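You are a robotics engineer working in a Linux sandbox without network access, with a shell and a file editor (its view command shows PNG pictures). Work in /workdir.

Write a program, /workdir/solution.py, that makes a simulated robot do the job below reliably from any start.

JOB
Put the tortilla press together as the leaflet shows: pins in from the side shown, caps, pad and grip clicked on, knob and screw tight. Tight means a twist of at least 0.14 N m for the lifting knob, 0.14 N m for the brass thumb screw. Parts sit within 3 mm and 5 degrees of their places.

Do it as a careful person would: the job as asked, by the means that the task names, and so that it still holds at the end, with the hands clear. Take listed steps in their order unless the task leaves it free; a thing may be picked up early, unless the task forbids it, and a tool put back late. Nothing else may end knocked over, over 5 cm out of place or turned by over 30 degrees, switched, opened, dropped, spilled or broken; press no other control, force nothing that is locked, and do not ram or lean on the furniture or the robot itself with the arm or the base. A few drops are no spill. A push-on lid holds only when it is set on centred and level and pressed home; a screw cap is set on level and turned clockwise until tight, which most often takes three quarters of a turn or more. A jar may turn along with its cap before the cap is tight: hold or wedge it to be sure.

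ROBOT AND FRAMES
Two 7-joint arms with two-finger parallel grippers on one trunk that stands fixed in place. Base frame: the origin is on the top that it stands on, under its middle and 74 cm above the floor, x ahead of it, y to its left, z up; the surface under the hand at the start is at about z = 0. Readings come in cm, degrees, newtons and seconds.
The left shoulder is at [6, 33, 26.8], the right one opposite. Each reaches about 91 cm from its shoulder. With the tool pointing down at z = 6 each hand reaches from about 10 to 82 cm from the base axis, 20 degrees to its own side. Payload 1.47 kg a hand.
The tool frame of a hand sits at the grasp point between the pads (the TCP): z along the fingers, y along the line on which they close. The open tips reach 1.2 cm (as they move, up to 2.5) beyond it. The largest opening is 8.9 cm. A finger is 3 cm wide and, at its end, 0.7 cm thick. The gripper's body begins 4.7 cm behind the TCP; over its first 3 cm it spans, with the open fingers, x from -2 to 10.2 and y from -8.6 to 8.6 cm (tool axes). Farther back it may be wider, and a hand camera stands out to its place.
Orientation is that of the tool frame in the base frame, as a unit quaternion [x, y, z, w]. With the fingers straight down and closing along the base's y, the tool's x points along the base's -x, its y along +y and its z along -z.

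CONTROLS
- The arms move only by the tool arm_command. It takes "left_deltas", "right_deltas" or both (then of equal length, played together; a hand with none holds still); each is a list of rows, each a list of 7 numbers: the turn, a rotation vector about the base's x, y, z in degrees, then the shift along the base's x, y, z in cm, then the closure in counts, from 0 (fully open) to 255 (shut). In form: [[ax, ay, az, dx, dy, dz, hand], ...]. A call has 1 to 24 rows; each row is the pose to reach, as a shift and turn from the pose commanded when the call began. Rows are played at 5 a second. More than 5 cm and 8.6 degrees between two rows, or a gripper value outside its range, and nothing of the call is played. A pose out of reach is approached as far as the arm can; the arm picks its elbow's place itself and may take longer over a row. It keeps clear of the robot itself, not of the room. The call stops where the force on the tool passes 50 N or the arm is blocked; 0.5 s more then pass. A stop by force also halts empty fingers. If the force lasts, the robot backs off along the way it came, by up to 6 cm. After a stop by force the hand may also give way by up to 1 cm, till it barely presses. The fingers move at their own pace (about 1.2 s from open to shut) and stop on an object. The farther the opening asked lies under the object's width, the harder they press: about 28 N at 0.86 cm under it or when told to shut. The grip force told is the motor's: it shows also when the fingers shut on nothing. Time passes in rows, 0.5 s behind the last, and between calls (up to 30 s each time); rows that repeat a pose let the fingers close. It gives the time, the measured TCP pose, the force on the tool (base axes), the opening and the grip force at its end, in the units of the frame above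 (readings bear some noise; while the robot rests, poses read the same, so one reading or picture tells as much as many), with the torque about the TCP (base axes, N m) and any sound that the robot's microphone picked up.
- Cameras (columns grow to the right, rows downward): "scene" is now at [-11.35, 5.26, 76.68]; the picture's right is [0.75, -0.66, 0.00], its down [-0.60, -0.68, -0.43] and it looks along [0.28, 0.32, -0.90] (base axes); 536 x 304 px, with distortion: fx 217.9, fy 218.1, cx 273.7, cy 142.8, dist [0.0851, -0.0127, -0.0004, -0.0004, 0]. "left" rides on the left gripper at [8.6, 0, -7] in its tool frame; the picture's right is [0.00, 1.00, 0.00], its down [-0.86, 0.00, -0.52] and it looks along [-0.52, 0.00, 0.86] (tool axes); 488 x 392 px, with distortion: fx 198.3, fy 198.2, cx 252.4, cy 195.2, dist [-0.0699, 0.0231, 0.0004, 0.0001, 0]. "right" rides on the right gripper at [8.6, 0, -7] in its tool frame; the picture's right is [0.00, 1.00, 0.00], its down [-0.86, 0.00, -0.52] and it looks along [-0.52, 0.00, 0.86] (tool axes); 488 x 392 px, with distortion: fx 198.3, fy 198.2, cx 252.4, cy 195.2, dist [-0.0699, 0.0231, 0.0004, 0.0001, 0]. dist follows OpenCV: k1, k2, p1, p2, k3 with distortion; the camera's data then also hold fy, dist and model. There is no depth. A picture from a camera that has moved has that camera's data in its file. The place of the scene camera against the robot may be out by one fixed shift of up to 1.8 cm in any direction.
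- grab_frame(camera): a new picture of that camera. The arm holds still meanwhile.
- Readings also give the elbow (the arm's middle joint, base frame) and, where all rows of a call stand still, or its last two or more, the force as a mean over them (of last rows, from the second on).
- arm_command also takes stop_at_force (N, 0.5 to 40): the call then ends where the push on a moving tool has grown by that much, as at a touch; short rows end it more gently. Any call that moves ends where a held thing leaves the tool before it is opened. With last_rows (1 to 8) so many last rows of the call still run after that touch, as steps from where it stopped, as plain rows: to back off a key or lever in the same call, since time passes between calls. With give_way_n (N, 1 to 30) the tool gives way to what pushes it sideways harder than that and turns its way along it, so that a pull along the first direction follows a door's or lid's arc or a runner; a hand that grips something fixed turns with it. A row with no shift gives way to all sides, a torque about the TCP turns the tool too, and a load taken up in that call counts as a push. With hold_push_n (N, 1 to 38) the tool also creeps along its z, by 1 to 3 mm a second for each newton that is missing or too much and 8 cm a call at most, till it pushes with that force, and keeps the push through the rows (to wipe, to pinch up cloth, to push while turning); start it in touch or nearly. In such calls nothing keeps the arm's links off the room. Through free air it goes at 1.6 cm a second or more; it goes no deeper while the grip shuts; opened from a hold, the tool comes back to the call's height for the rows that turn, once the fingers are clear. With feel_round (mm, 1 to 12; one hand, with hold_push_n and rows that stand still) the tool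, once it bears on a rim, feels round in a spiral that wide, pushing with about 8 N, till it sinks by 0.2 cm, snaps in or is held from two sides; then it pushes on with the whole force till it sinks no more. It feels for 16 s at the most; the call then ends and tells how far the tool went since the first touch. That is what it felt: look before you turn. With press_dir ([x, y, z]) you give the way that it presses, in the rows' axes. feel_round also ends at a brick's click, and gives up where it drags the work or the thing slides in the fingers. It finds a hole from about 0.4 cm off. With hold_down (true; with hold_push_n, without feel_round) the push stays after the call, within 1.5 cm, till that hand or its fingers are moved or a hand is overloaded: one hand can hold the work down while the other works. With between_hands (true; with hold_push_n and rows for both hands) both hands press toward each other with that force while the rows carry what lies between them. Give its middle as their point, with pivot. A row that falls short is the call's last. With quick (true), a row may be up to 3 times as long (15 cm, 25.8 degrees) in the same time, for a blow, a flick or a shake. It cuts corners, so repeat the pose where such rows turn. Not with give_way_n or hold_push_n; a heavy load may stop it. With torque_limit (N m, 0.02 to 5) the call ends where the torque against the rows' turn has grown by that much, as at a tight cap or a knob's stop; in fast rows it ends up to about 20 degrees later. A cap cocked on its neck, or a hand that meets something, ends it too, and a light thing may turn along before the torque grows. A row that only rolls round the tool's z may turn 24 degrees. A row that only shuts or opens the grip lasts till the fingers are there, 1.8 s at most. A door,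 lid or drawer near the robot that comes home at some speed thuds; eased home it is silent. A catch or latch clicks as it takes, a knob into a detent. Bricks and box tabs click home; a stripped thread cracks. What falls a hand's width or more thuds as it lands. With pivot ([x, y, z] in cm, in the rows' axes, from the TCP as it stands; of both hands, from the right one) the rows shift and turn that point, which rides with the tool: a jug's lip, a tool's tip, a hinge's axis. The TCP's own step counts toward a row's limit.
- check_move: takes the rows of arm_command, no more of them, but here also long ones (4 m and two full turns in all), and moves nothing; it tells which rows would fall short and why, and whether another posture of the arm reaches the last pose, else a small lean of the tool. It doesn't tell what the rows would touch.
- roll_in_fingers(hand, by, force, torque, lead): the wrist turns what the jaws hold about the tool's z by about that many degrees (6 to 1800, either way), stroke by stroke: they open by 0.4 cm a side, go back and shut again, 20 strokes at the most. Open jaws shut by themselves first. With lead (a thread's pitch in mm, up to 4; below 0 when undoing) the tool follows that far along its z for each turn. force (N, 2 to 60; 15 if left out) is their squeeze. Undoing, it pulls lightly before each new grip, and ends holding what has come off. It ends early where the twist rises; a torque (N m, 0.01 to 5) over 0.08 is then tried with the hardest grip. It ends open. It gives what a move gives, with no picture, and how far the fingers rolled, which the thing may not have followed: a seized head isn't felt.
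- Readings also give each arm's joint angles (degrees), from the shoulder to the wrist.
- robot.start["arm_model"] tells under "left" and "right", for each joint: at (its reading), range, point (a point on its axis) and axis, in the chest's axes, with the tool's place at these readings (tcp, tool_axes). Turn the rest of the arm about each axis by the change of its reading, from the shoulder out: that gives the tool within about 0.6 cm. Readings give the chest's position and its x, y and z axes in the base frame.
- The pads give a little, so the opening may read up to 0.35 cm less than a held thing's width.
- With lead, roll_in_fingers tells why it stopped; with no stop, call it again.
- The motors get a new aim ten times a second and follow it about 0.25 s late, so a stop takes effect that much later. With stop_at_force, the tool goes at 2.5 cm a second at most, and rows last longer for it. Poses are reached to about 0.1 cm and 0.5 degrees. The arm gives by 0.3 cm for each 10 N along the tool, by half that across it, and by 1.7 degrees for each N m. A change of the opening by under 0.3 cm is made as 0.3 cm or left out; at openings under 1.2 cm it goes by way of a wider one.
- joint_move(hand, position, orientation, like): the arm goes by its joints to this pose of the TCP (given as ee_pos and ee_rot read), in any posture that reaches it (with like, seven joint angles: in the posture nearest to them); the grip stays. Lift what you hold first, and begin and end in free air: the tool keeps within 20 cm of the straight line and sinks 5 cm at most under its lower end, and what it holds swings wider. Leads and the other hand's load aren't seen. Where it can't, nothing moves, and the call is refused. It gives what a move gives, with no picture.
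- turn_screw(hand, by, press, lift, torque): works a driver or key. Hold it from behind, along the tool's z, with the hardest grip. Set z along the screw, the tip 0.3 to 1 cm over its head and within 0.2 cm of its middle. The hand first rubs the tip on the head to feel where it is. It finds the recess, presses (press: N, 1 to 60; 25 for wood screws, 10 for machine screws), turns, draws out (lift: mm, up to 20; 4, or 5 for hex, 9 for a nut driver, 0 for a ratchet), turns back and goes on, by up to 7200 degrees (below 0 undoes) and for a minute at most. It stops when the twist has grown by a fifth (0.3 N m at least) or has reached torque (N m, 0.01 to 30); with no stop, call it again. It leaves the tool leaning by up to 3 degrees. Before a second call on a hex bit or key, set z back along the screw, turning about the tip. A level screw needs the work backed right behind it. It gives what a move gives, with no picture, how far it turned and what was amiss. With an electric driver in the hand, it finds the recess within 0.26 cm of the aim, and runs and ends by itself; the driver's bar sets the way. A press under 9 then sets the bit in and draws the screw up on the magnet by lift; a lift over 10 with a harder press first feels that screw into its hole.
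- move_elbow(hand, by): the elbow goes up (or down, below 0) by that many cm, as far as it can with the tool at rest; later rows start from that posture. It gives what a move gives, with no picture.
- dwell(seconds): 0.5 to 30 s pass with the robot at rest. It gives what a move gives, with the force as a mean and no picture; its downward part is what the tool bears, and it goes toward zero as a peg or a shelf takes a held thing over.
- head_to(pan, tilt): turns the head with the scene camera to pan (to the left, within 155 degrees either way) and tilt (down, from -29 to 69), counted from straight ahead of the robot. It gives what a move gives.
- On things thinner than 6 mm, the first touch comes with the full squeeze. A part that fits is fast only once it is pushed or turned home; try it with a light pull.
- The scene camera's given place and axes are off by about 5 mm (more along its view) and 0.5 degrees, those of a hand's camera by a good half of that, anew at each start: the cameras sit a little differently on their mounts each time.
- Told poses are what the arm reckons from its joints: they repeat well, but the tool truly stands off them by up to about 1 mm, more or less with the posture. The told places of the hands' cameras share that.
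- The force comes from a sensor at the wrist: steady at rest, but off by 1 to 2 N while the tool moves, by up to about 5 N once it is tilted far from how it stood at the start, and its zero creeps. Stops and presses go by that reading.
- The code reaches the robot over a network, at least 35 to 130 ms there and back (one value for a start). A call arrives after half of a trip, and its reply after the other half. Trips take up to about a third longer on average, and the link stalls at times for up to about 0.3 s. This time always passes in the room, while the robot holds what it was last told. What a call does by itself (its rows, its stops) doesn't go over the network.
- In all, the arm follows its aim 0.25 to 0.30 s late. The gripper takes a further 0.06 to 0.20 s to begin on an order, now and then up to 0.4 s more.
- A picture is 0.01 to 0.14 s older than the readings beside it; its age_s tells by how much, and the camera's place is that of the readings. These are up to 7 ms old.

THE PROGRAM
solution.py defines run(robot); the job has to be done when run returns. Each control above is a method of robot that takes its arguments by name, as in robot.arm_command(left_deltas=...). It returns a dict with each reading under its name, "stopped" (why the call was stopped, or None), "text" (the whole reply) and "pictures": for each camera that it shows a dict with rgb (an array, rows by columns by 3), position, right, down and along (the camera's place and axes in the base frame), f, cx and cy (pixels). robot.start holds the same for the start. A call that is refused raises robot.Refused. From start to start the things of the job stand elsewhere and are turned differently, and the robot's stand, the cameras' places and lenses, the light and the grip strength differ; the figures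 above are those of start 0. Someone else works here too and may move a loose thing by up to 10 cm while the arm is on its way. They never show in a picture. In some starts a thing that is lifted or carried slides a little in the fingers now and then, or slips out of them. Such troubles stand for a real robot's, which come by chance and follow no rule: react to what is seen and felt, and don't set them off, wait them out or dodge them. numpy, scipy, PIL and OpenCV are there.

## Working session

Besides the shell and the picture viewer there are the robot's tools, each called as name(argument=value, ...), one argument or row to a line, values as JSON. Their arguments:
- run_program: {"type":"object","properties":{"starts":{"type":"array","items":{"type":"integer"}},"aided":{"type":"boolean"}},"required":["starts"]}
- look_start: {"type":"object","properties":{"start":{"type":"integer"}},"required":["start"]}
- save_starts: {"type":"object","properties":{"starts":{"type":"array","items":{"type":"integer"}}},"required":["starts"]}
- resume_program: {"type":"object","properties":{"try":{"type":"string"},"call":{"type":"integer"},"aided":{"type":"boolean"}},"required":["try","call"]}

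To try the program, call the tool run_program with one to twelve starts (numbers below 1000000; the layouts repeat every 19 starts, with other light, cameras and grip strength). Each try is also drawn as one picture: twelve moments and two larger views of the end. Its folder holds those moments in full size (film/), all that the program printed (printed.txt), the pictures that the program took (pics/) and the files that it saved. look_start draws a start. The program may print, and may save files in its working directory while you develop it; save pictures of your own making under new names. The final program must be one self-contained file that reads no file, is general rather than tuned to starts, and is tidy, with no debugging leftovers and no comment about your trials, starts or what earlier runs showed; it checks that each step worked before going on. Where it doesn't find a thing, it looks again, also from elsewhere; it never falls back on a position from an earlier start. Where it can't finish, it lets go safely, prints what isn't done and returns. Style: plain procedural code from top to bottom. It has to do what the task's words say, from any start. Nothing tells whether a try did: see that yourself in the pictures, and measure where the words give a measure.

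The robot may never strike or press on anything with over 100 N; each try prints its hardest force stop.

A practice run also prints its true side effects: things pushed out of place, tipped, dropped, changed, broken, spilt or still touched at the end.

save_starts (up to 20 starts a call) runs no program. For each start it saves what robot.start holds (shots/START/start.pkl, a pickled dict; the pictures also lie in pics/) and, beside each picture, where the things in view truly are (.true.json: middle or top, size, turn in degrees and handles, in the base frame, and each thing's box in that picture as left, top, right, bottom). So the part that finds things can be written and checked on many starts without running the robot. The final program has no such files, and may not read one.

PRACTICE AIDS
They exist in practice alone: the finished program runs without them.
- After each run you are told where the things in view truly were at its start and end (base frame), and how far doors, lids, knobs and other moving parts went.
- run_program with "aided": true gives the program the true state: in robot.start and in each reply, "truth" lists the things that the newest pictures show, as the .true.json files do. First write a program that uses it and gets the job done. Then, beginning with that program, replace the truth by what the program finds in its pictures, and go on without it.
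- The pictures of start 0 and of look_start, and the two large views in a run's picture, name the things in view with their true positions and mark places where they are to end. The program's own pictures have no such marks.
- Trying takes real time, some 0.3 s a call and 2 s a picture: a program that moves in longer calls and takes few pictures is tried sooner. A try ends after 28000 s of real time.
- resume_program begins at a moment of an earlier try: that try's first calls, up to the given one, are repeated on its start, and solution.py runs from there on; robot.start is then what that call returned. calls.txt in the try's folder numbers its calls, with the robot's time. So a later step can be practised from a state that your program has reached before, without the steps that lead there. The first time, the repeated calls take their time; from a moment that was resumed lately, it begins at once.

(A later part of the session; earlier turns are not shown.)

```bash
cd /workdir; sed -n 250,263p runs/044_start69/log.txt | cut -c1-200; sed -n 250,260p runs/044_start78/log.txt | cut -c1-200; for s in 62 63 68 70 71; do grep -B4 "snap" runs/044_start$s/log.txt | grep -B4 "gap 0.0.*snap" | cut -c1-140; done; cat src/k_watch.py
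```

```text
 197  357.9   refit base True share 0.78 col 0.78 [18.15 62.49  0.  ] x168.8 z[0. 0. 1.] ERR [ 0.15 -0.01  0.24] yaw 0.8
 197  357.9   refit plate True share 0.83 col 0.96 [18.14 62.48  2.5 ] x168.6 z[-0.  0.  1.] ERR [ 0.05  0.02 -0.02] yaw 0.6
 197  357.9   refit pad True share 0.73 col 0.15 [18.05 62.53  4.97] x168.6 z[-0.01  0.    1.  ] ERR [-0.06  0.13  0.17] tilt 0/0
 197  357.9   out_of_seat pad 0.32
 199  359.4   . arm_c l [18.15, 62.52, 8.68] F [1.  1.3 1.2] gap 0.0 stopped in row 9 (left hand): the force on the tool changed by as much  t=361.8
 200  361.8   . arm_c l [18.15, 62.55, 8.68] F [0.8 1.3 1.3] gap 0.0 stopped in row 4 (left hand): the force on the tool changed by as much  t=363.1
 200  363.1   push left 0.70 lim 6 at [18.15 62.55  8.68]
 201  363.1   . arm_c l [18.17, 62.54, 8.67] F [ 1.1 -0.8  7.2] gap 0.0   t=364.1
 202  364.1   . arm_c l [18.17, 62.54, 8.65] F [ 0.2 -2.8 12.1] gap 0.0   t=365.1
 203  365.1   . arm_c l [18.18, 62.55, 8.64] F [-0.5 -4.8 16.9] gap 0.0   t=366.1
 204  366.1   . arm_c l [18.2, 62.61, 8.56] F [0.6 0.6 1.7] gap 0.0 stopped in row 2 (left hand): the force on the tool passed its limit a ['heard: snap'] t=367.2
 205  368.4 == work_on knob
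 205  368.4   make_room 3.0
 205  368.4     roomier 0 from [18.17 62.57  0.  ] x168.5 z[0. 0. 1.] cramp 0.6
 201  371.6   refit pad True share 0.80 col 0.07 [35.95 37.08  4.83] x117.6 z[0. 0. 1.] ERR [-0.05 -0.02  0.03] tilt 0/0
 201  371.6   out_of_seat pad 0.19
 203  373.2   . arm_c l [35.95, 37.12, 8.64] F [ 0.  -0.3  0.8] gap 0.0 stopped in row 10 (left hand): the force on the tool changed by as muc  t=375.8
 204  375.8   . arm_c l [35.95, 37.08, 8.64] F [-0.2 -0.3  0.9] gap 0.0 stopped in row 3 (left hand): the force on the tool changed by as much  t=377.0
 204  377.0   push left 0.68 lim 6 at [35.95 37.08  8.64]
 205  377.0   . arm_c l [36.0, 37.09, 8.63] F [-1.4 -0.3  4.7] gap 0.0   t=378.0
 206  378.0   . arm_c l [36.0, 37.08, 8.61] F [-4.4  0.7 11.9] gap 0.0   t=379.0
 207  379.0   . arm_c l [36.0, 37.1, 8.59] F [-5.4 -1.  16.4] gap 0.0   t=380.0
 208  380.0   . arm_c l [36.03, 37.08, 8.5] F [-0.2 -0.6  0.8] gap 0.0 stopped in row 2 (left hand): the force on the tool passed its limit a ['heard: snap'] t=381.0
 209  382.2 == work_on knob
 209  382.2   make_room 3.0
 282  479.7   push left 0.64 lim 6 at [35.36 47.44  8.63]
 283  479.7   . arm_c l [35.39, 47.45, 8.62] F [-0.6  0.1  4.4] gap 0.0   t=480.7
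 284  480.7   . arm_c l [35.41, 47.46, 8.6] F [-3.6 -1.3 11.5] gap 0.0   t=481.7
 285  481.7   . arm_c l [35.41, 47.46, 8.59] F [-5.9 -2.4 16.7] gap 0.0   t=482.7
 286  482.7   . arm_c l [35.49, 47.5, 8.49] F [-6.8 -2.8 21.6] gap 0.0  ['heard: snap'] t=483.7
 236  420.8   push left 0.69 lim 6 at [34.51 30.31  8.65]
 237  420.8   . arm_c l [34.54, 30.3, 8.63] F [-1.3  0.1  5.4] gap 0.0   t=421.8
 238  421.8   . arm_c l [34.54, 30.31, 8.61] F [-4.6 -1.9 12.8] gap 0.0   t=422.8
 239  422.8   . arm_c l [34.58, 30.31, 8.59] F [-5.6 -0.1 17.6] gap 0.0   t=423.8
 240  423.8   . arm_c l [34.54, 30.28, 8.49] F [-7.   0.1 20. ] gap 0.0  ['heard: snap'] t=424.9
 181  332.9   . arm_c r [31.63, 17.43, 8.55] F [-1.1 -2.   3.8] gap 0.0   t=333.9
 182  333.9   . arm_c r [31.64, 17.48, 8.53] F [-2.  -3.5  8.7] gap 0.0   t=335.0
 183  335.0   . arm_c r [31.64, 17.48, 8.53] F [-2.5 -3.6 11.4] gap 0.0   t=336.1
 184  336.1   . arm_c r [31.65, 17.49, 8.51] F [-3.9 -6.2 16.7] gap 0.0   t=337.1
 185  337.1   . arm_c r [31.73, 17.59, 8.45] F [-1.9 -4.6 17.3] gap 0.0  ['heard: snap'] t=338.2
 186  351.0   push left 0.68 lim 6 at [38.75 27.41  8.6 ]
 187  351.0   . arm_c l [38.81, 27.4, 8.59] F [-1.2  0.4  4.3] gap 0.0   t=352.0
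 188  352.0   . arm_c l [38.81, 27.39, 8.57] F [-2.9  1.3 11.1] gap 0.0   t=353.1
 189  353.1   . arm_c l [38.82, 27.39, 8.55] F [-5.4  1.8 16.3] gap 0.0   t=354.1
 190  354.1   . arm_c l [38.82, 27.42, 8.46] F [-8.9  0.4 21.9] gap 0.0  ['heard: snap'] t=355.1
 165  300.5   push left 0.69 lim 6 at [20.22 58.87  8.59]
 166  300.5   . arm_c l [20.22, 58.88, 8.58] F [-1.5 -2.2  5.4] gap 0.0   t=301.6
 167  301.6   . arm_c l [20.27, 58.95, 8.55] F [-2.5 -4.2 12.2] gap 0.0   t=302.6
 168  302.6   . arm_c l [20.27, 58.95, 8.54] F [-3.6 -6.1 17.2] gap 0.0   t=303.6
 169  303.6   . arm_c l [20.28, 59.01, 8.46] F [-4.8 -7.6 22.2] gap 0.0  ['heard: snap'] t=304.7
# ---------------------------------------------------------------- keeping track of the parts

# The places and leans from which the table is surveyed. The right arm stays stretched: its elbow has little room.
SURVEY = {"right": ((41, -12, -5), (28, 2, 8), (32, 12, -15)), "left": ((27, 78, -15), (30, 57, -15), (30, 35, -15))}
# The least and the most that a part's colour counts for when it is checked in its place.
COLOUR_WORTH = {"base": (0.35, 0.35), "pad": (0.1, 0.4), "lever": (0.08, 0.4), "pin": (-1, 0.55)}
SURE = {"base": 1.0, "board": 1.2, "liner": 1.2, "plate": 1.1, "lever": 1.05}   # marks that a search must reach; for other parts less will do


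def survey(count):
    """Pictures of the whole table; each count has other viewpoints. The first also tell how the cameras sit."""
    views = []
    for hand, spots in SURVEY.items():
        for (x, y, lean), opening in zip(spots, (OPEN_GAP, 5.0, 2.0)):
            travel(hand, pointing_down((x + 5 * (count % 3), y, 34), 10 + 25 * (count % 3) * np.sign(y), lean))
            set_gap(hand, opening)
            views.append(look(hand))
        if count == 0:
            MOUNT[hand] = fit_mount(views[-3:])[0]
    return views


def views_of(point, distance):
    """Pictures of a point's surroundings from three sides."""
    yaws = np.arange(0, 360, 30)
    tools = np.array([pointing_down((*point[:2], 0), yaw, lean) @ frame((2, 0, -distance)) for yaw in yaws for lean in (-10, 10, -30)])
    costs = {hand: strain(hand, tools, (gap(hand),), obstacles()) for hand in ([LOAD["hand"]] if LOAD else HANDS)}
    hand, views = min(costs, key=lambda hand: np.sort(costs[hand])[:12].clip(0, 30).sum()), []
    while len(views) < 3 and np.isfinite(costs[hand].min()):
        best = costs[hand].argmin()
        costs[hand][abs(wrap(np.repeat(yaws, 3) - yaws[best // 3])) < 50] = np.inf
        travel(hand, tools[best])
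        views.append(look(hand))
    return views


def hinge_viewpoint(hand, T, end):
    """The tool frame near a given one that shows most of a hinge and of the base's rim past the fingers and their load."""
    shifts = np.array(list(itertools.product(range(-18, 19, 3), range(-18, 19, 3), (4, 8))))
    tools, maps = np.array([shifted(T, shift) for shift in shifts]), obstacles()
    lugs = [(x, end * y, z) for x in (-LUG_X, LUG_X) for y, z in ((8.4, 3.0), (HINGE_Y, 4.8), (10.8, 3.6), (11.4, 3.3))]
    spots = spread(inverse(tools), at(WORLD["base"], [*lugs, *ring((0, 0, 2.5), Z, 7.8)["points"][::30]])).reshape(-1, 3)
    local, hiding = at(inverse(MOUNT[hand]), spots), finger_shapes(gap(hand)) + (placed(shape_of(LOAD["name"]), LOAD["frame"]) if LOAD else [])
    shown = (abs(local[:, :2]) < local[:, 2:] * [1.05, 0.85]).all(axis=1) & ~hidden_by(hiding, MOUNT[hand][:3, 3], spots)
    worth = (shown / np.linalg.norm(local, axis=1)).reshape(len(tools), -1).mean(axis=1)
    points = spread(tools, hand_points(hand))
    clear = np.minimum(headroom(points, maps[2]), room_from_robot(hand, points)) > 0.8
    costs = np.minimum(strain(hand, tools, (gap(hand),), maps), 50) + 100 * ~clear + 0.05 * np.linalg.norm(shifts, axis=1)
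    return tools[(costs - 300 * worth).argmin()]


def spot(name, views, near=None):
    """Searches some views for a lost thing, and notes where it is if they show it."""
    others = all_but(name, *family(name))
    if kind_of(name) not in ("base", "board"):
        colour = COLOUR[kind_of(name)]
        alike = {"white": ("white", "metal"), "metal": ("white", "metal")}.get(colour, (colour,))
        others = {other: T for other, T in others.items() if near is None and other != "board" or COLOUR[kind_of(other)] in alike}
    allowed = (GRID[..., 0] > -5) & (ROOM["sheets"] < 8) & ~footprint(others, 0.6)
    if near is not None:
        allowed &= np.linalg.norm(GRID - near[:2], axis=-1) < 16
    elif name != "board" and "board" in WORLD:
        allowed &= GRID[..., 1] > WORLD["board"][1, 3] - 38
    mark, T = search(name, views, allowed) if views else (0, None)
    if mark > SURE.get(name, 0.85):
        last = LOST.pop(name)
        put(name, T @ END_FOR_END if name == "grip" and T[:3, 2] @ last[:3, 2] < 0 else T)
    if name == "board" and name in WORLD and not family(name) and not DONE:
        for part, place in CRADLES.items():
            WORLD[part], BEARER[part] = WORLD[name] @ place, name


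def find(name):
    """Looks for a thing on its seat if it was last about there, else round that place, then all over the table."""
    if LOST[name] is not None:
        point = middle_of(name, LOST[name])
        views, bearer = views_of(point, 21), SEATS.get(name, (None,))[0]
        near = bearer in WORLD and np.linalg.norm(point - middle_of(name, seat_of(name))) < LEAD_IN[kind_of(name)]
        if near and NOW["troubles"] % 4 != 3 and on_seat(name, views):
            BEARER[name] = bearer
            del LOST[name]
        else:
            spot(name, views, point)
    if name in LOST and not LOAD:
        views, NOW["surveys"] = survey(NOW["surveys"]), NOW["surveys"] + 1
        for thing in list(LOST):
            spot(thing, views)
        if not LOST:
            map_room(views)
    if name in LOST:
        if LOAD:
            LOAD["misses"] = np.inf
        raise Trouble("the %s can't be found" % name)


def inspect(name):
    """Looks at a loose round part from close by, to tell how it lies."""
    point = middle_of(name, WORLD[name])
    forget(name)
    spot(name, views_of(point, 12), point)
    if name in LOST:
        find(name)
    if np.linalg.norm(middle_of(name, WORLD[name]) - point) < 3:
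        INSPECTED.add(name)


def refit(name, views, freedom=IN_PLACE, pivot=None, starts=NEARBY, enough=0.72):
    """Fits a thing that should be about where it was last seen. Tells whether it is."""
    mark, share, T = 0.0, 0.0, None
    for start in starts:
        if share < enough:
            fitted, met = fit_thing(name, WORLD[name] @ start, views, freedom, pivot)
            colour = np.clip(colour_match(name, fitted, views), *COLOUR_WORTH.get(kind_of(name), (-1, 0.4)))
            mark, share, T = max((mark, share, T), (met + colour, met, fitted), key=lambda found: found[0])
    found = mark > 0.76 - 0.015 * min(NOW["troubles"], 4)
    if found:
        put(name, T)
    return found


def standing_out(name):
    """How far a round part stands out from its seat, along its z."""
    return at(inverse(seat_of(name)), middle_of(name, WORLD[name]))[2] - MIDDLE[kind_of(name)][2]


def on_seat(name, views):
    """Looks for a part on its seat or, if it is round, on the last of its way there. Tells whether it is there."""
    kind, before = kind_of(name), WORLD.get(name)
    put(name, seat_of(name))
    if kind in HANDLES:
        found = refit(name, views, IN_PLACE * [1, 1, 2, 6, 3, 3])
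    else:
        backs = [frame(Z * back) for back in np.arange(0, LEAD_IN[kind] - 0.55, 0.8 if LEAD_IN[kind] > 2 else 0.5)]
        found = refit(name, views, ON_AXIS, WORLD[name] @ frame(MIDDLE[kind]), backs, 1.0)
        found = found and -0.45 < standing_out(name) < ENTRY[kind][0] + 0.7
    if not found and before is None:
        del WORLD[name]
    return found


def check_loose(name, views):
    """Makes sure where a part lies that is about to be taken."""
    kind, T = kind_of(name), WORLD[name]
    if BEARER.get(name) == "board":
        if len(views) == 1 and not refit("board", views, ON_FLOOR):
            lose("board", "has been moved")
        T = WORLD["board"] @ CRADLES[name] if len(views) == 1 else T
        freedom = IN_PLACE * [1, 1, 0.1, 0.3, 0.3, 1.5] * (2 if kind == "lever" else 1)
    else:
        freedom = ON_FLOOR * ([1, 1, 3, 8, 8, 1] if kind in ("liner", "plate", "lever") else 1)
    T = fit_thing(name, T, views, freedom)[0]
    if judged(name, T, views[-1:], freedom / 100, NARROW[-1:])[0] < (0.55 if kind == "pin" else 0.68) - 0.03 * min(NOW["troubles"], 6):
        lose(name, "is not where it was")
    put(name, T)


def check_bearer(name, views):
    """Makes sure where a part's seat is: first by the whole press, then by the seat's bearer, which may have some play."""
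    for other in SEATS:
        if other in DONE:
            put(other, seat_of(other))
    bearer, before = SEATS[name][0], WORLD["base"]
    pivot = frame(seat_of(name)[:3, 3], before[:3, :3])
    if not refit("base", views, IN_PLACE, pivot):
        lose("base", "has been moved")
    steady = apart(before, WORLD["base"]) < 0.7
    if bearer == "base":
        hinge = WORLD["base"] @ frame(Y * HINGE_Y)
        starts = [hinge @ flat(0, 0, yaw) @ frame(-Y * HINGE_Y) for yaw in ((0, 1.5, -1.5) if "plate" in DONE else (0,))]
        fits = [fit_thing("base", T, views, IN_PLACE / 2, pivot, NARROW, whole=False) for T in starts + [before] * steady]
        put("base", fits[np.argmax([share + 0.03 * (count == len(starts)) for count, (_, share) in enumerate(fits)])][0])
    else:
        if steady:
            put("base", before)
        hinge = WORLD["base"] @ frame((0, HINGE_Y if bearer == "plate" else -HINGE_Y, HINGE_Z))
        refit(bearer, views, HINGED, hinge, [flat(0, 0, yaw) for yaw in (0, 2, -2)])


def check_load(views):
    """Makes sure how the held part sits in the fingers: as it was taken, unless it has clearly slid down."""
    name, hand = LOAD["name"], LOAD["hand"]
    down = unit(-tool(hand)[2, :3] * [1, 0, 1])
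    pivot = frame(Z * (tip_reach(gap(hand)) - 0.7), np.column_stack([np.cross(Y, down), Y, down]))
    squashed = np.diag([1, min(1, gap(hand) / 2.12) if name == "grip" else 1, 1, 1])
    fits = [fit(shape_of(name), shifted(squashed @ LOAD["taken"], down * drop), views, SLID if drop else AS_TAKEN, pivot, NARROW, held=True)
            for drop in (0, 0.3, 0.6, 0.9, 1.2)]
    T, share = max(fits[1:], key=lambda found: found[1])
    if share < fits[0][1] + (0.22 if kind_of(name) in ("pin", "screw") else 0.13):
        T, share = fits[0]
    if share < 0.48 - 0.03 * NOW["troubles"]:
        LOAD["misses"] = np.inf
        raise Trouble("the %s has turned in the fingers" % name)
    T = inverse(squashed) @ T
    LOAD["frame"] = frame(T[:3, 3], Rotation.from_matrix(T[:3, :3]).as_matrix())
    for view in views:
        view["loads"] = [(shape_of(name), view["tool"] @ LOAD["frame"])]
    if NOW["troubles"] < 8 and ends_match(name, load_frame(), views[-1:]) < -0.25:
        LOAD["misses"] = np.inf
        raise Trouble("the %s is held the wrong way round" % name)
```

```bash
cd /workdir; cat dev/ov.py dev/rl.py; python3 dev/ov.py p62 2 1.5 044_start62:151:pad 044_start62:153:pad 044_start62:251:pad 044_start62:253:pad
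```

```text
"""ov.py out cols scale run:call:name,name ..."""
exec(open('/workdir/dev/rl.py').read())
ims=[]
for a in sys.argv[4:]:
    r,c,n=a.split(':'); R=Run(r); v=R.view(int(c))
    th=[x for x in n.split(',') if x in WORLD]+([(LOAD['name'],load_frame())] if LOAD and 'L' in n.split(',') else [])
    ims.append(overlay(v,th,float(sys.argv[3])))
grid(ims,int(sys.argv[2]),'/workdir/v/'+sys.argv[1]+'.png')
"""Offline access to the views of a logged run: R=Run('026_start1'); v=R.view(191) restores the state and gives the view."""
import pickle,glob,sys,time,copy,os
for f in sorted(glob.glob('/workdir/src/[a-y]_*.py')): exec(open(f).read())
np.set_printoptions(precision=2, suppress=True, linewidth=200)
TN={'base':'press base','board':'parts board','liner':'press liner','plate':'top plate','pad':'lever pad','knob':'lifting knob','screw':'brass thumb screw','lever':'press lever','grip':'lever grip','pin':'hinge pin','cap':'pin cap'}
def ps(T): return '%s x%.1f z%s'%(T[:3,3],heading(T[:3,0]),np.round(T[:3,2],3))
def terr(name,T):
    if T is None: return ''
    k=kind_of(name); ts=[t for t in (NOW.get('truth') or []) if t['name']==TN[k]]
    if not ts: return ''
    m=middle_of(name,T); t=min(ts,key=lambda t:np.linalg.norm(m-t['centre']))
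    if k in RESTS: return 'ERR %s tilt %.0f/%s'%(m-t['centre'],angle(T[:3,2],Z),t['tilt'])
    return 'ERR %s yaw %.1f'%(m-t['centre'],wrap(heading(T[:3,0])-t['yaw']))
def restore(st):
    st=copy.deepcopy(st)
    for T in st['WORLD'].values(): T[:3,:3]=Rotation.from_matrix(T[:3,:3]).as_matrix()
    for k,v in st.items():
        g=globals()[k]
        if isinstance(g,list): g[:]=v
        else: g.clear(); g.update(v)
class Run:
    def __init__(s,name):
        s.dir='/workdir/runs/'+name; d=pickle.load(open(s.dir+'/log.pkl','rb'))
        s.views={v['call']:v for v in d['views']}; s.files=dict(zip(s.views,sorted((f for f in glob.glob(s.dir+'/pics/*.png') if not os.path.basename(f).startswith('000')),key=lambda f:int(os.path.basename(f).split('_')[0])))); s.states=d['states']
        s.room={k:(v.astype(np.float32) if v.dtype.kind=='f' else v) for k,v in d['ROOM'].items()}; ROOM.update(s.room)
        s.mount=None; m={}
        for h in HANDS:
            cs=[c for c in sorted(s.views) if s.views[c]['camera']==h][:3]
            if len(cs)==3:
                v0=s.views[cs[0]]; MOUNT[h]=inverse(v0['tool'])@v0['told']; m[h]=fit_mount([s.view(c,False) for c in cs])[0]
        s.mount=m; MOUNT.update(m)
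    def state(s,call):
        ROOM.update(s.room); restore([st for st in s.states if st[0]<=call][-1][2]); MOUNT.update(s.mount)
    def view(s,call,state=True):
        m=s.views[call]; st=m['state']
        if state: ROOM.update(s.room); restore(st); MOUNT.update(s.mount)
        rgb=cv2.imread(s.files[call])[:,:,::-1].copy()
        L=st['LOAD']; loads=[(shape_of(L['name']),m['tool']@L['frame'])] if L else []
        pic=dict(rgb=rgb,position=m['told'][:3,3],right=m['told'][:3,0],down=m['told'][:3,1],along=m['told'][:3,2],f=m['focal'][0],fy=m['focal'][1],cx=m['centre'][0],cy=m['centre'][1],dist=m['dist'])
        return make_view(pic,m['camera'],m['tool'],m['gap'],robot_shapes(m['joints'],m['camera']),loads)
def overlay(v,things,sc=2,held=()):
    """things: names in WORLD or (name,T)"""
    im=cv2.resize(v['rgb'][:,:,::-1],None,fx=sc,fy=sc,interpolation=cv2.INTER_CUBIC)
    for th in things:
        n,T=(th,WORLD[th]) if isinstance(th,str) else th
        isload=LOAD and LOAD['name']==n
        p,uv,nr=seen_edges(v,shape_of(n),T,[] if isload else (neighbours(n,T) if n in WORLD else [])+v['loads'])
        if len(p)<2: continue
        off,st=edge_offsets(v,uv,nr,1.5); ok=(abs(off)<1.1)&(st>4)
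        for u,o in zip(uv,ok): cv2.circle(im,tuple(int(round(x*16)) for x in (u+.5)*sc-.5),12,(0,255,0) if o else (255,0,255),-1,cv2.LINE_AA,4)
    return im
def grid(ims,cols,out):
    H=max(i.shape[0] for i in ims);W=max(i.shape[1] for i in ims)
    ims=[cv2.copyMakeBorder(i,0,H-i.shape[0],0,W-i.shape[1],0) for i in ims]
    while len(ims)%cols: ims.append(ims[0]*0)
    cv2.imwrite(out,np.vstack([np.hstack(ims[i:i+cols]) for i in range(0,len(ims),cols)]))
def crop(im,v,point,half,sc):
    u=project(v,[point])[0]*sc; x,y=int(u[0]),int(u[1]); h=int(half*sc)
    im=cv2.copyMakeBorder(im,h,h,h,h,0); x=min(max(x,0),im.shape[1]-2*h); y=min(max(y,0),im.shape[0]-2*h)
    return im[y:y+2*h,x:x+2*h]
def checks(R):
    """(part name, view calls) of each check_bearer in the log"""
    out=[];cur=[];name=None;skip=False
    for l in open(R.dir+'/log.txt'):
        w=l.split()
        if len(w)<4 or not w[0].isdigit(): continue
        if w[2]=='==': name=' '.join(w[4:]); cur=[]; skip=False
        elif w[2] in ('find','fetch'): skip=True
        elif w[2]=='look': cur.append(int(w[0]))
        elif w[2]=='closed': cur=[]
        elif w[2:4]==['refit','base'] and not skip and cur: out.append((name,list(cur),w[4]=='True'))
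    return out
def true_frame(name):
    t=[t for t in NOW.get('truth') or [] if t['name']==TN[kind_of(name)]]
    if not t: return None
    T=flat(0,0,t[0]['yaw']); T[:2,3]=np.array(t[0]['centre'][:2])-at(T,MIDDLE[name])[:2]; return T
```

View /workdir/v/p62.png

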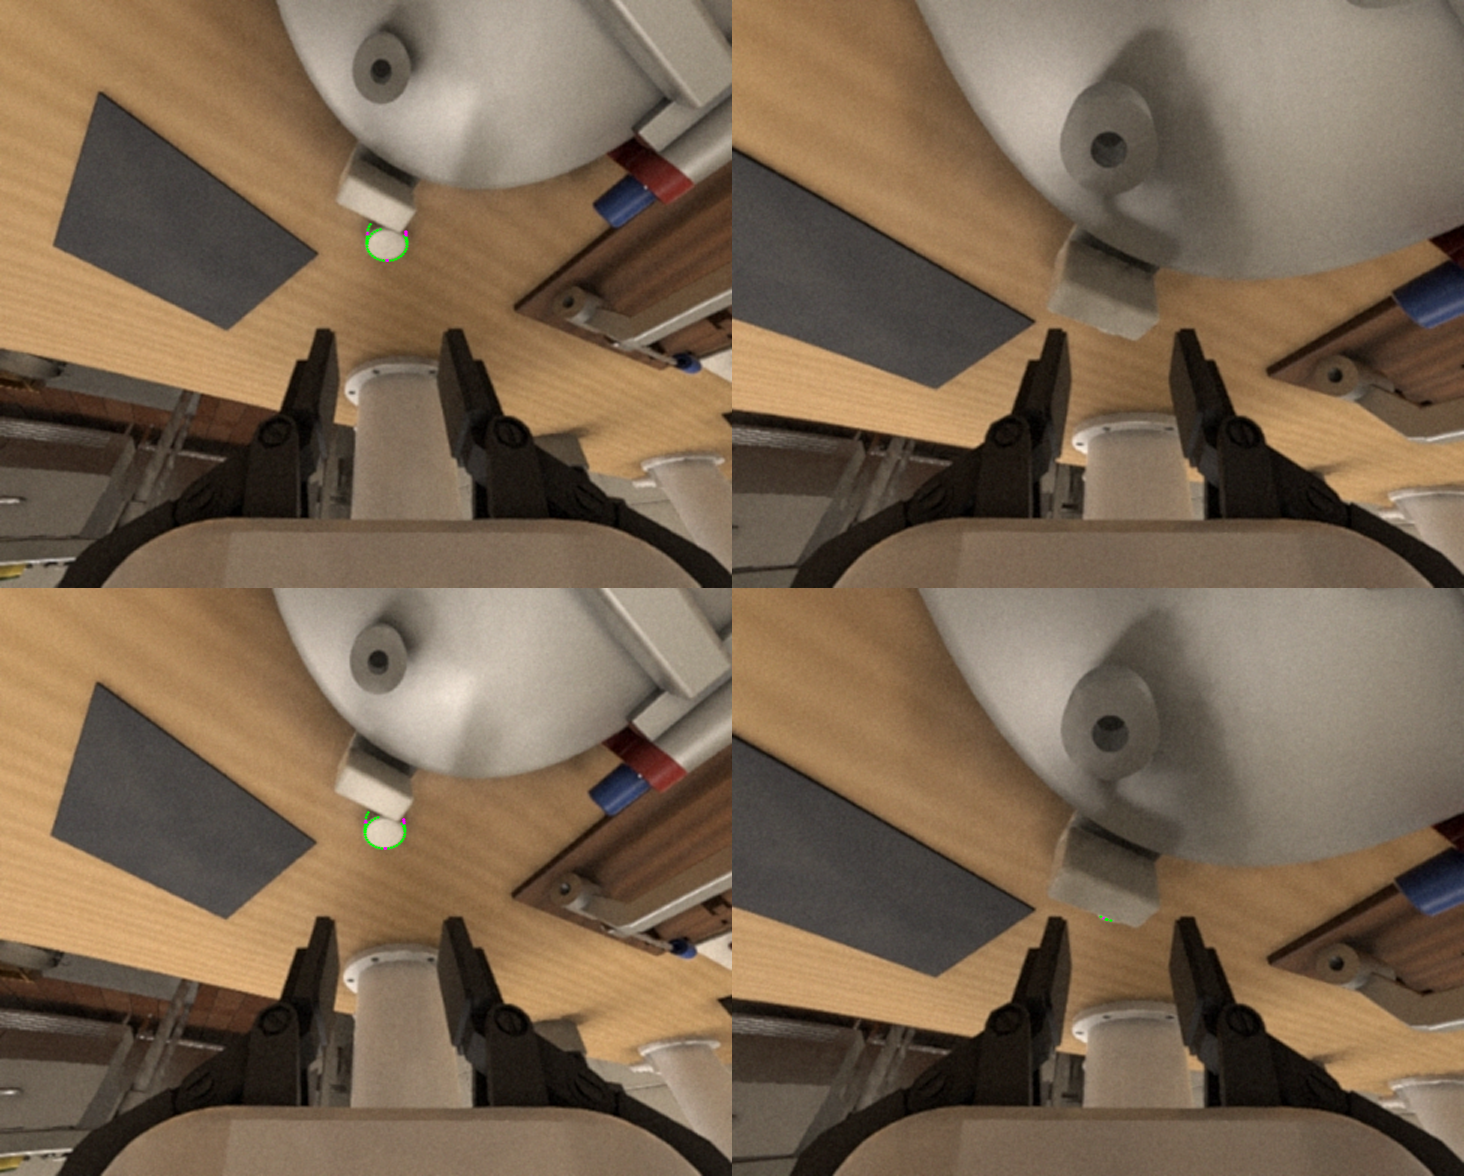

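```bash
cd /workdir; cat src/d_fit.py src/e_fit.py; grep -n "def judged" -A22 src/g_find.py;  grep -n "def colour_match" -A22 src/g_find.py
```

```text
# ---------------------------------------------------------------- cameras

MOUNT = {}   # each hand camera's frame in its tool's axes


def make_view(picture, camera, tool_frame, opening, robot_parts, loads):
    told = Rotation.from_matrix(np.column_stack([picture["right"], picture["down"], picture["along"]])).as_matrix()
    MOUNT.setdefault(camera, inverse(tool_frame) @ frame(picture["position"], told))
    return {"camera": camera, "tool": tool_frame, "gap": opening, "hand": (finger_shapes(opening), tool_frame),
            "rgb": picture["rgb"], "soft": cv2.GaussianBlur(picture["rgb"].astype(np.float32), (0, 0), 0.7),
            "focal": np.array([picture["f"], picture.get("fy", picture["f"])]),
            "centre": np.array([picture["cx"], picture["cy"]]),
            "dist": np.array(picture.get("dist", np.zeros(5)), float), "robot": robot_parts, "loads": loads}


def eye_of(view):
    return view["tool"] @ MOUNT[view["camera"]]


def pixels(view, local):
    """Where points that are given in the camera's axes show in its picture."""
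    k1, k2, p1, p2, k3 = view["dist"]
    depth = np.maximum(local[..., 2], 0.05)
    x, y = np.clip(local[..., 0] / depth, -2, 2), np.clip(local[..., 1] / depth, -2, 2)
    r = x * x + y * y
    radial = 1 + r * (k1 + r * (k2 + r * k3))
    bent = np.stack([x * radial + 2 * p1 * x * y + p2 * (r + 2 * x * x),
                     y * radial + 2 * p2 * x * y + p1 * (r + 2 * y * y)], axis=-1)
    return view["centre"] + view["focal"] * bent


def project(view, points):
    return pixels(view, at(inverse(eye_of(view)), points))


def sample(image, uv):
    uv = np.asarray(uv, np.float32)
    rows = uv.reshape(-1, uv.shape[-2], 2)
    values = cv2.remap(image, rows, None, cv2.INTER_LINEAR, borderMode=cv2.BORDER_REPLICATE)
    return values.reshape(uv.shape[:-1] + image.shape[2:])


def in_picture(view, uv, margin=3):
    height, width = view["rgb"].shape[:2]
    return (uv[..., 0] > margin) & (uv[..., 0] < width - 1 - margin) & (uv[..., 1] > margin) & (uv[..., 1] < height - 1 - margin)


def edge_offsets(view, uv, normals, reach):
    """Offset along each normal to the likeliest colour edge within reach (pixels), and that edge's strength."""
    steps = np.arange(-reach - 1.5, reach + 1.51, 0.5)
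    across = uv[:, None] + steps[:, None] * normals[:, None]
    along = (normals[:, ::-1] * [1, -1])[:, None]
    profile = sum(sample(view["soft"], across + k * along) for k in (-1.0, 0.0, 1.0)) / 3
    level = (profile[:, 2:] + profile[:, :-2]).mean(axis=2) / 2
    slope = np.linalg.norm(profile[:, 2:] - profile[:, :-2], axis=2) / np.sqrt(level + 25) * 10
    before, middle, after = slope[:, :-2], slope[:, 1:-1], slope[:, 2:]
    where = steps[2:-2] + 0.25 * (after - before) / np.maximum(2 * middle - before - after, 1e-6)
    worth = np.minimum(middle, 30) * np.exp(-1.5 * (where / (reach + 0.5)) ** 2) * ((middle >= before) & (middle > after))
    rows, best = np.arange(len(uv)), worth.argmax(axis=1)
    found = worth[rows, best] > 0
    return np.where(found, where[rows, best], 0.0), np.where(found, middle[rows, best], 0.0)


# ---------------------------------------------------------------- fitting shapes to pictures

# How freely a fit may shift (cm) and turn (radians) a part, along and about the axes of its pivot.
ON_FLOOR = np.array([1.0, 1.0, 0.03, 0.003, 0.003, 0.2])
ANYHOW = np.array([1.0, 1.0, 0.6, 0.2, 0.2, 0.2])
AS_TAKEN = np.array([0.1, 0.03, 0.005, 0.001, 0.001, 0.005])
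SLID = np.array([0.05, 0.03, 0.3, 0.001, 0.004, 0.005])
IN_PLACE = np.array([0.4, 0.4, 0.08, 0.003, 0.003, 0.015])
ON_AXIS = np.array([0.08, 0.08, 0.4, 0.02, 0.02, 0.001])
HINGED = np.array([0.12, 0.12, 0.06, 0.005, 0.005, 0.03])
# How far (pixels) the rounds of a fit look for edges.
WIDE, NARROW = (8, 6, 4, 3, 2, 1.5), (4, 3, 2, 1.5)
# Fresh starts for a fit that may have caught the wrong edges.
NEARBY = [flat(*start) for start in ((0, 0, 0), (0.7, 0, 0), (-0.7, 0, 0), (0, 0.7, 0), (0, -0.7, 0), (0, 0, 4), (0, 0, -4))]


def seen_edges(view, part, T, others=()):
    """The edge points of a part at T that a view shows: in the part's axes, in pixels, and their normals there."""
    eye = eye_of(view)
    local = inverse(eye) @ T
    origin = at(inverse(T), eye[:3, 3])
    points, along = edges_from(part, origin)
    keep = in_picture(view, pixels(view, at(local, points))) & (at(local, points)[:, 2] > 2)
    points, along = points[keep], along[keep]
    for other, place in [(part, T), view["hand"], *others]:
        keep = ~hidden_by(other, at(inverse(place), eye[:3, 3]), at(inverse(place) @ T, points))
        points, along = points[keep], along[keep]
    uv = pixels(view, at(local, points))
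    direction = pixels(view, at(local, points + 0.01 * along)) - uv
    return points, uv, unit(direction)[:, ::-1] * [1, -1]


def slopes(view, local, points, uv, normals):
    """How the points move along their normals for each small shift and turn of their frame."""
    moved = [pixels(view, at(local @ nudge(step), points)) for step in np.eye(6) * 1e-4]
    return np.column_stack([np.sum((m - uv) * normals, axis=1) for m in moved]) / 1e-4


def edge_weights(offsets, strengths, reach):
    return np.clip((strengths - 2.5) / 10, 0, 1) / (1 + (offsets / (0.3 * reach)) ** 2)


def fit(part, T, views, freedom, pivot, reaches, others=(), held=False):
    """Moves a part's frame till its edges lie on those of the pictures. Gives the frame and the share that do.

    For a held part, the frame and the pivot are given in the tool's axes."""
    total, share = np.zeros(6), 0.0
    for reach in reaches:
        H, g, met = np.diag(1 / freedom ** 2), -total / freedom ** 2, []
        for view in views:
            carrier = view["tool"] if held else np.eye(4)
            points, uv, normals = seen_edges(view, part, carrier @ T, [*others, *([] if held else view["loads"])])
            if len(points) < 6:
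                continue
            offsets, strengths = edge_offsets(view, uv, normals, reach)
            J = slopes(view, inverse(eye_of(view)) @ carrier @ pivot, at(inverse(pivot) @ T, points), uv, normals)
            weights = edge_weights(offsets, strengths, reach) * 0.5
            H, g = H + J.T @ (J * weights[:, None]), g + J.T @ (weights * offsets)
            met.append((abs(offsets) < 1.1) & (strengths > 4))
        if not met:
            return T, 0.0
        step = np.linalg.solve(H, g)
        T, total, share = pivot @ nudge(step) @ inverse(pivot) @ T, total + step, float(np.concatenate(met).mean())
    return T, share


def finger_edges(opening):
    """Points and directions of those edges of the fingers that stand out against the room."""
    tip, y, edges = tip_reach(opening) - 0.208, opening / 2 + 0.018, []
    ends = [((-1.2, y, tip + 0.096), (1.2, y, tip + 0.096)), ((-1.514, y, tip - 3.3), (-1.514, y, tip - 0.4)),
            ((1.5, y + 0.3, tip), (1.5, y + 0.6, tip)), ((1.5, y + 0.679, tip - 1.3), (1.5, y + 0.679, tip - 0.2))]
    if opening < 6:
        ends += [((1.2, y + 1.182, tip - 3.0), (1.2, y + 1.182, tip - 2.1)),
                 ((1.2, y + 0.95, tip - 1.461), (1.2, y + 1.1, tip - 1.461))]
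    for mirror in ([1, 1, 1], [1, -1, 1]):
        edges += [line(np.multiply(a, mirror), np.multiply(b, mirror)) for a, b in ends]
    return joined(edges)


def fit_mount(views):
    """How a camera truly sits on its hand, from the hand's own fingers. Gives its frame and the share of edges met."""
    told = MOUNT[views[0]["camera"]]
    spread, best = np.array([0.25, 0.25, 0.3, 0.004, 0.004, 0.004]), (told, 0.0)
    for start in [np.zeros(3), *(0.3 * np.eye(3)), *(-0.3 * np.eye(3))]:
        error = np.r_[start, 0, 0, 0]
        for reach in (*WIDE, 1.5):
            H, g, met = np.diag(1 / spread ** 2), -error / spread ** 2, []
            for view in views:
                local, edges = inverse(told @ nudge(error)), finger_edges(view["gap"])
                points = at(local, edges["points"])
                uv = pixels(view, points)
                normals = unit(pixels(view, at(local, edges["points"] + 0.01 * edges["along"])) - uv)[:, ::-1] * [1, -1]
                offsets, strengths = edge_offsets(view, uv, normals, reach)
                J, weights = -slopes(view, np.eye(4), points, uv, normals), 2 * edge_weights(offsets, strengths, reach)
                H, g = H + J.T @ (J * weights[:, None]), g + J.T @ (weights * offsets)
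                met.append(np.exp(-(offsets / 0.7) ** 2) * (strengths > 4))
            error = error + np.linalg.solve(H, g)
        best = max(best, (told @ nudge(error), np.concatenate(met).mean()), key=lambda result: result[1])
    return best


154:def judged(name, T, views, freedom=ON_FLOOR, reaches=WIDE):
155-    """Fits a thing; gives a mark for the fit, at best about 2, and the frame."""
156-    T, share = fit_thing(name, T, views, freedom, reaches=reaches)
157-    return share + colour_match(name, T, views) + 0.2 * ends_match(name, T, views), T
158-
159-
160-def best_rest(name, point, floor, views):
161-    """Tries all the ways in which a round part can lie where the views show it at a point. Gives the best mark and frame."""
162-    kind, sight = kind_of(name), point - np.mean([eye_of(view)[:3, 3] for view in views], axis=0)
163-    tries = []
164-    for tilt in RESTS[kind] + LEANS.get(kind, ()):
165-        for yaw in [0] if tilt in (0, 180) else range(0, 360, 30):
166-            T = resting(name, point, yaw, tilt, floor)
167-            bulk = at(T, BULK[kind])
168-            T = shifted(T, point + sight * (bulk[2] - point[2]) / sight[2] - bulk)
169-            T, share = fit(shape_of(name), T, views, ON_FLOOR, frame(at(T, BULK[kind])), (8, 5, 3))
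170-            tries.append((share + colour_match(name, T, views) + (tilt in (0, 180)), tilt, T))
171-    found = []
172-    for _, tilt, T in sorted(tries, key=lambda tried: -tried[0])[:7]:
173-        if tilt in RESTS[kind]:
174-            found.append(judged(name, T, views, reaches=NARROW))
175-        mark, T = judged(name, T, views, ANYHOW)
176-        lowest = at(T, CORNERS[kind])[:, 2].min()
116:def colour_match(name, T, views):
117-    """How much more of the part's colour lies inside its outline than around it."""
118-    inner, outer = [], []
119-    for view in views:
120-        tones, mask = colours(view), covered(view, PLAIN[kind_of(name)], T)
121-        free = tones["room"] > 0
122-        for part, place in borne_by(name, T):
123-            free &= covered(view, part, place) == 0
124-        own = tones[COLOUR[kind_of(name)]]
125-        inner.append(own[free & (grown(1 - mask, 1) == 0)])
126-        outer.append(own[free & (grown(mask, 4) > grown(mask, 1))])
127-    inner, outer = np.concatenate(inner), np.concatenate(outer)
128-    return float(inner.mean() - outer.mean()) if min(len(inner), len(outer)) > 5 else 0.0
129-
130-
131-def ends_match(name, T, views):
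132-    """Above zero where the part's open end shows a hole and its closed end none, below zero the other way round."""
133-    kind, votes = kind_of(name), []
134-    for view, outward in itertools.product(views, (-1, 1)) if kind in FACE else ():
135-        eye, centre = eye_of(view)[:3, 3], at(T, Z * CORNERS[kind][:, 2].max() * (outward > 0))
136-        facing, (up, across, _) = unit(eye - centre) @ T[:3, 2] * outward, axes_about(T[:3, 2], eye - centre).T
137-        spots = np.array([centre + up * rise + across * side for rise in (-0.12, 0, 0.12) for side in (-FACE[kind], FACE[kind], -0.1, 0.1)])
138-        uv, in_hand = project(view, spots), inverse(view["tool"])
```

```bash
cd /workdir; sed -n 1,115p src/g_find.py; grep -n "FAILED" src/i_plan.py src/h_room.py src/f_arms.py
```

```text
# ---------------------------------------------------------------- finding parts by their colours

CELL = 0.25
CORNER = np.array([-15.0, -60.0])
GRID = np.stack(np.meshgrid(np.arange(380), np.arange(680), indexing="ij"), axis=-1) * CELL + CORNER
WOOD = {}


def cells(points):
    """Row and column indices of points in the maps of the table."""
    index = np.rint((np.asarray(points)[..., :2] - CORNER) / CELL).astype(np.int32)
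    return np.clip(index[..., 0], 0, GRID.shape[0] - 1), np.clip(index[..., 1], 0, GRID.shape[1] - 1)


def fill_hull(image, uv, value):
    hull = cv2.convexHull(np.rint(uv * 8).astype(np.int32))
    cv2.fillConvexPoly(image, hull, float(value), shift=3)


def covered(view, part, T):
    """The pixels that a shape covers."""
    mask, local = np.zeros(view["rgb"].shape[:2], np.uint8), inverse(eye_of(view)) @ T
    for piece in part:
        if "corners" in piece and at(local, piece["corners"])[:, 2].min() > 1.5:
            fill_hull(mask, pixels(view, at(local, piece["corners"])), 1)
    return mask


def grown(mask, by):
    return cv2.dilate(mask, cv2.getStructuringElement(cv2.MORPH_ELLIPSE, (2 * by + 1, 2 * by + 1)))


def ramp(values, start, end):
    return np.clip((values - start) / (end - start), 0, 1)


def colours(view):
    """How much each pixel looks like each sort of surface, judged against the table's wood; and which show the room."""
    if "colours" not in view:
        own = [covered(view, part, T) for part, T in (view["hand"], (view["robot"], np.eye(4)), *view["loads"])]
        room = 1 - grown(np.max(own, axis=0), 3)
        red, green, blue = np.log(view["soft"] + 6).transpose(2, 0, 1)
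        tones = np.stack([green, red - green, green - blue], axis=-1)
        wood = WOOD.get(view["camera"], np.array([4.8, 0.2, 0.35]))
        for tolerance in ([0.7, 0.1, 0.12], [0.3, 0.05, 0.06]):
            alike = (abs(tones - wood) < tolerance).all(axis=-1) & (room > 0)
            if alike.mean() > 0.04:
                bright = tones[alike][tones[alike][:, 0] > np.percentile(tones[alike][:, 0], 90) - 0.35]
                wood = np.median(bright, axis=0)
        WOOD.setdefault(view["camera"], wood)
        light, warm, yellow = (tones - wood).transpose(2, 0, 1)
        grey = ramp(warm, -0.05, -0.12) * ramp(yellow, -0.12, -0.21) * ramp(yellow, -0.62, -0.5)
        glint = ramp(view["soft"][..., 0], 225, 245) * ramp(yellow, -0.1, 0.05) * ramp(light, 0.4, 0.55)
        view["colours"] = {
            "room": room.astype(np.float32), "light": light,
            "white": grey * ramp(light, -0.25, 0.1), "metal": grey * ramp(light, -0.7, -0.4), "dark": grey * ramp(light, -0.15, -0.45),
            "gold": np.maximum(ramp(yellow, 0.15, 0.35) * ramp(abs(warm), 0.2, 0.13), glint),
            "blue": ramp(yellow, -0.48, -0.62), "red": ramp(warm - yellow, 0.3, 0.45) * ramp(yellow, -0.05, -0.12),
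            "wood": ramp(abs(warm), 0.12, 0.07) * ramp(abs(yellow), 0.2, 0.12) * ramp(light, -0.6, -0.35),
            "brown": ramp(abs(warm - 0.05), 0.14, 0.09) * ramp(abs(yellow + 0.09), 0.16, 0.1) * ramp(light, -0.15, -0.35)}
    return view["colours"]


def shows(view, point):
    local = at(inverse(eye_of(view)), [point])
    uv = pixels(view, local)
    return bool(local[0, 2] > 2 and in_picture(view, uv, 8)[0] and sample(colours(view)["room"], uv[None])[0, 0] > 0.5)


def from_above(views, sorts, height):
    """Maps of some sorts of surface on a level plane, and of where any view shows that plane."""
    sums = np.zeros(GRID.shape[:2] + (len(sorts) + 1,), np.float32)
    plane = np.dstack([GRID, np.full(GRID.shape[:2], height)])
    for view in views:
        local = at(inverse(eye_of(view)), plane)
        uv, tones = pixels(view, local), colours(view)
        steep = (eye_of(view)[2, 3] - height) / np.linalg.norm(local, axis=-1)
        weight = sample(tones["room"], uv) * in_picture(view, uv) * (local[..., 2] > 2) * steep ** 8
        sums += np.dstack([sample(tones[sort], uv) * weight for sort in sorts] + [weight])
    seen = sums[..., -1] > 1e-3
    return [sums[..., i] / np.maximum(sums[..., -1], 1e-3) * seen for i in range(len(sorts))], seen.astype(np.float32)


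def likely_places(name, views, allowed, count):
    """The middles and yaws at which the outline of a part fits its colour best, seen from above."""
    kind = kind_of(name)
    small = kind in ("cap", "pad", "knob", "screw")
    discs = [disc for disc in ("liner", "plate") if BEARER.get(disc) == name]
    sorts = {COLOUR[member] for member in [kind] + discs}
    pieces = shape_of(name) + [piece for disc in discs for piece in placed(SHAPES[disc], SEATS[disc][1])]
    (wood, brown, *own), seen = from_above(views, ("wood", "brown", *sorts), 0.8 if kind in ("liner", "plate", "board") else 1.6)
    own, half = np.minimum(sum(own), 1), int((np.ptp(CORNERS[kind], axis=0).max() * 0.65 + 2.5) / CELL)
    best, best_yaw = np.full(own.shape, -9.0, np.float32), np.zeros(own.shape)
    for yaw in [0] if small else range(0, 360, 10):
        inside, T = np.zeros((2 * half + 1,) * 2, np.uint8), resting(name, (0, 0), yaw, RESTS.get(kind, (0,))[0])
        for piece in pieces:
            if "corners" in piece:
                fill_hull(inside, at(T, piece["corners"])[:, 1::-1] / CELL + half, 1)
        around = grown(inside, 6) - grown(inside, 2)
        if small:
            inside = 1 - grown(1 - inside, 1)
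        share = [cv2.filter2D(layer, -1, (mask / mask.sum()).astype(np.float32), borderType=cv2.BORDER_CONSTANT)
                 for layer, mask in ((own, inside), (seen, inside), (own, around), (np.minimum(wood + brown, 1), around), (seen, around))]
        score = share[0] / np.maximum(share[1], 0.7) + (0.5 * share[3] - share[2]) / np.maximum(share[4], 0.5)
        best, best_yaw = np.maximum(best, score), np.where(score > best, yaw, best_yaw)
    best[~allowed] = -9
    places = []
    for _ in range(count):
        peak = np.unravel_index(best.argmax(), best.shape)
        if best[peak] > 0.5:
            places.append((GRID[peak], best_yaw[peak], float(best[peak])))
        best[np.linalg.norm(GRID - GRID[peak], axis=-1) < (3 if small else 8)] = -9
    return places


src/i_plan.py:25:FAILED = []   # hands and tool frames that the robot could not get to
src/i_plan.py:85:    for failed_hand, T in FAILED:
```

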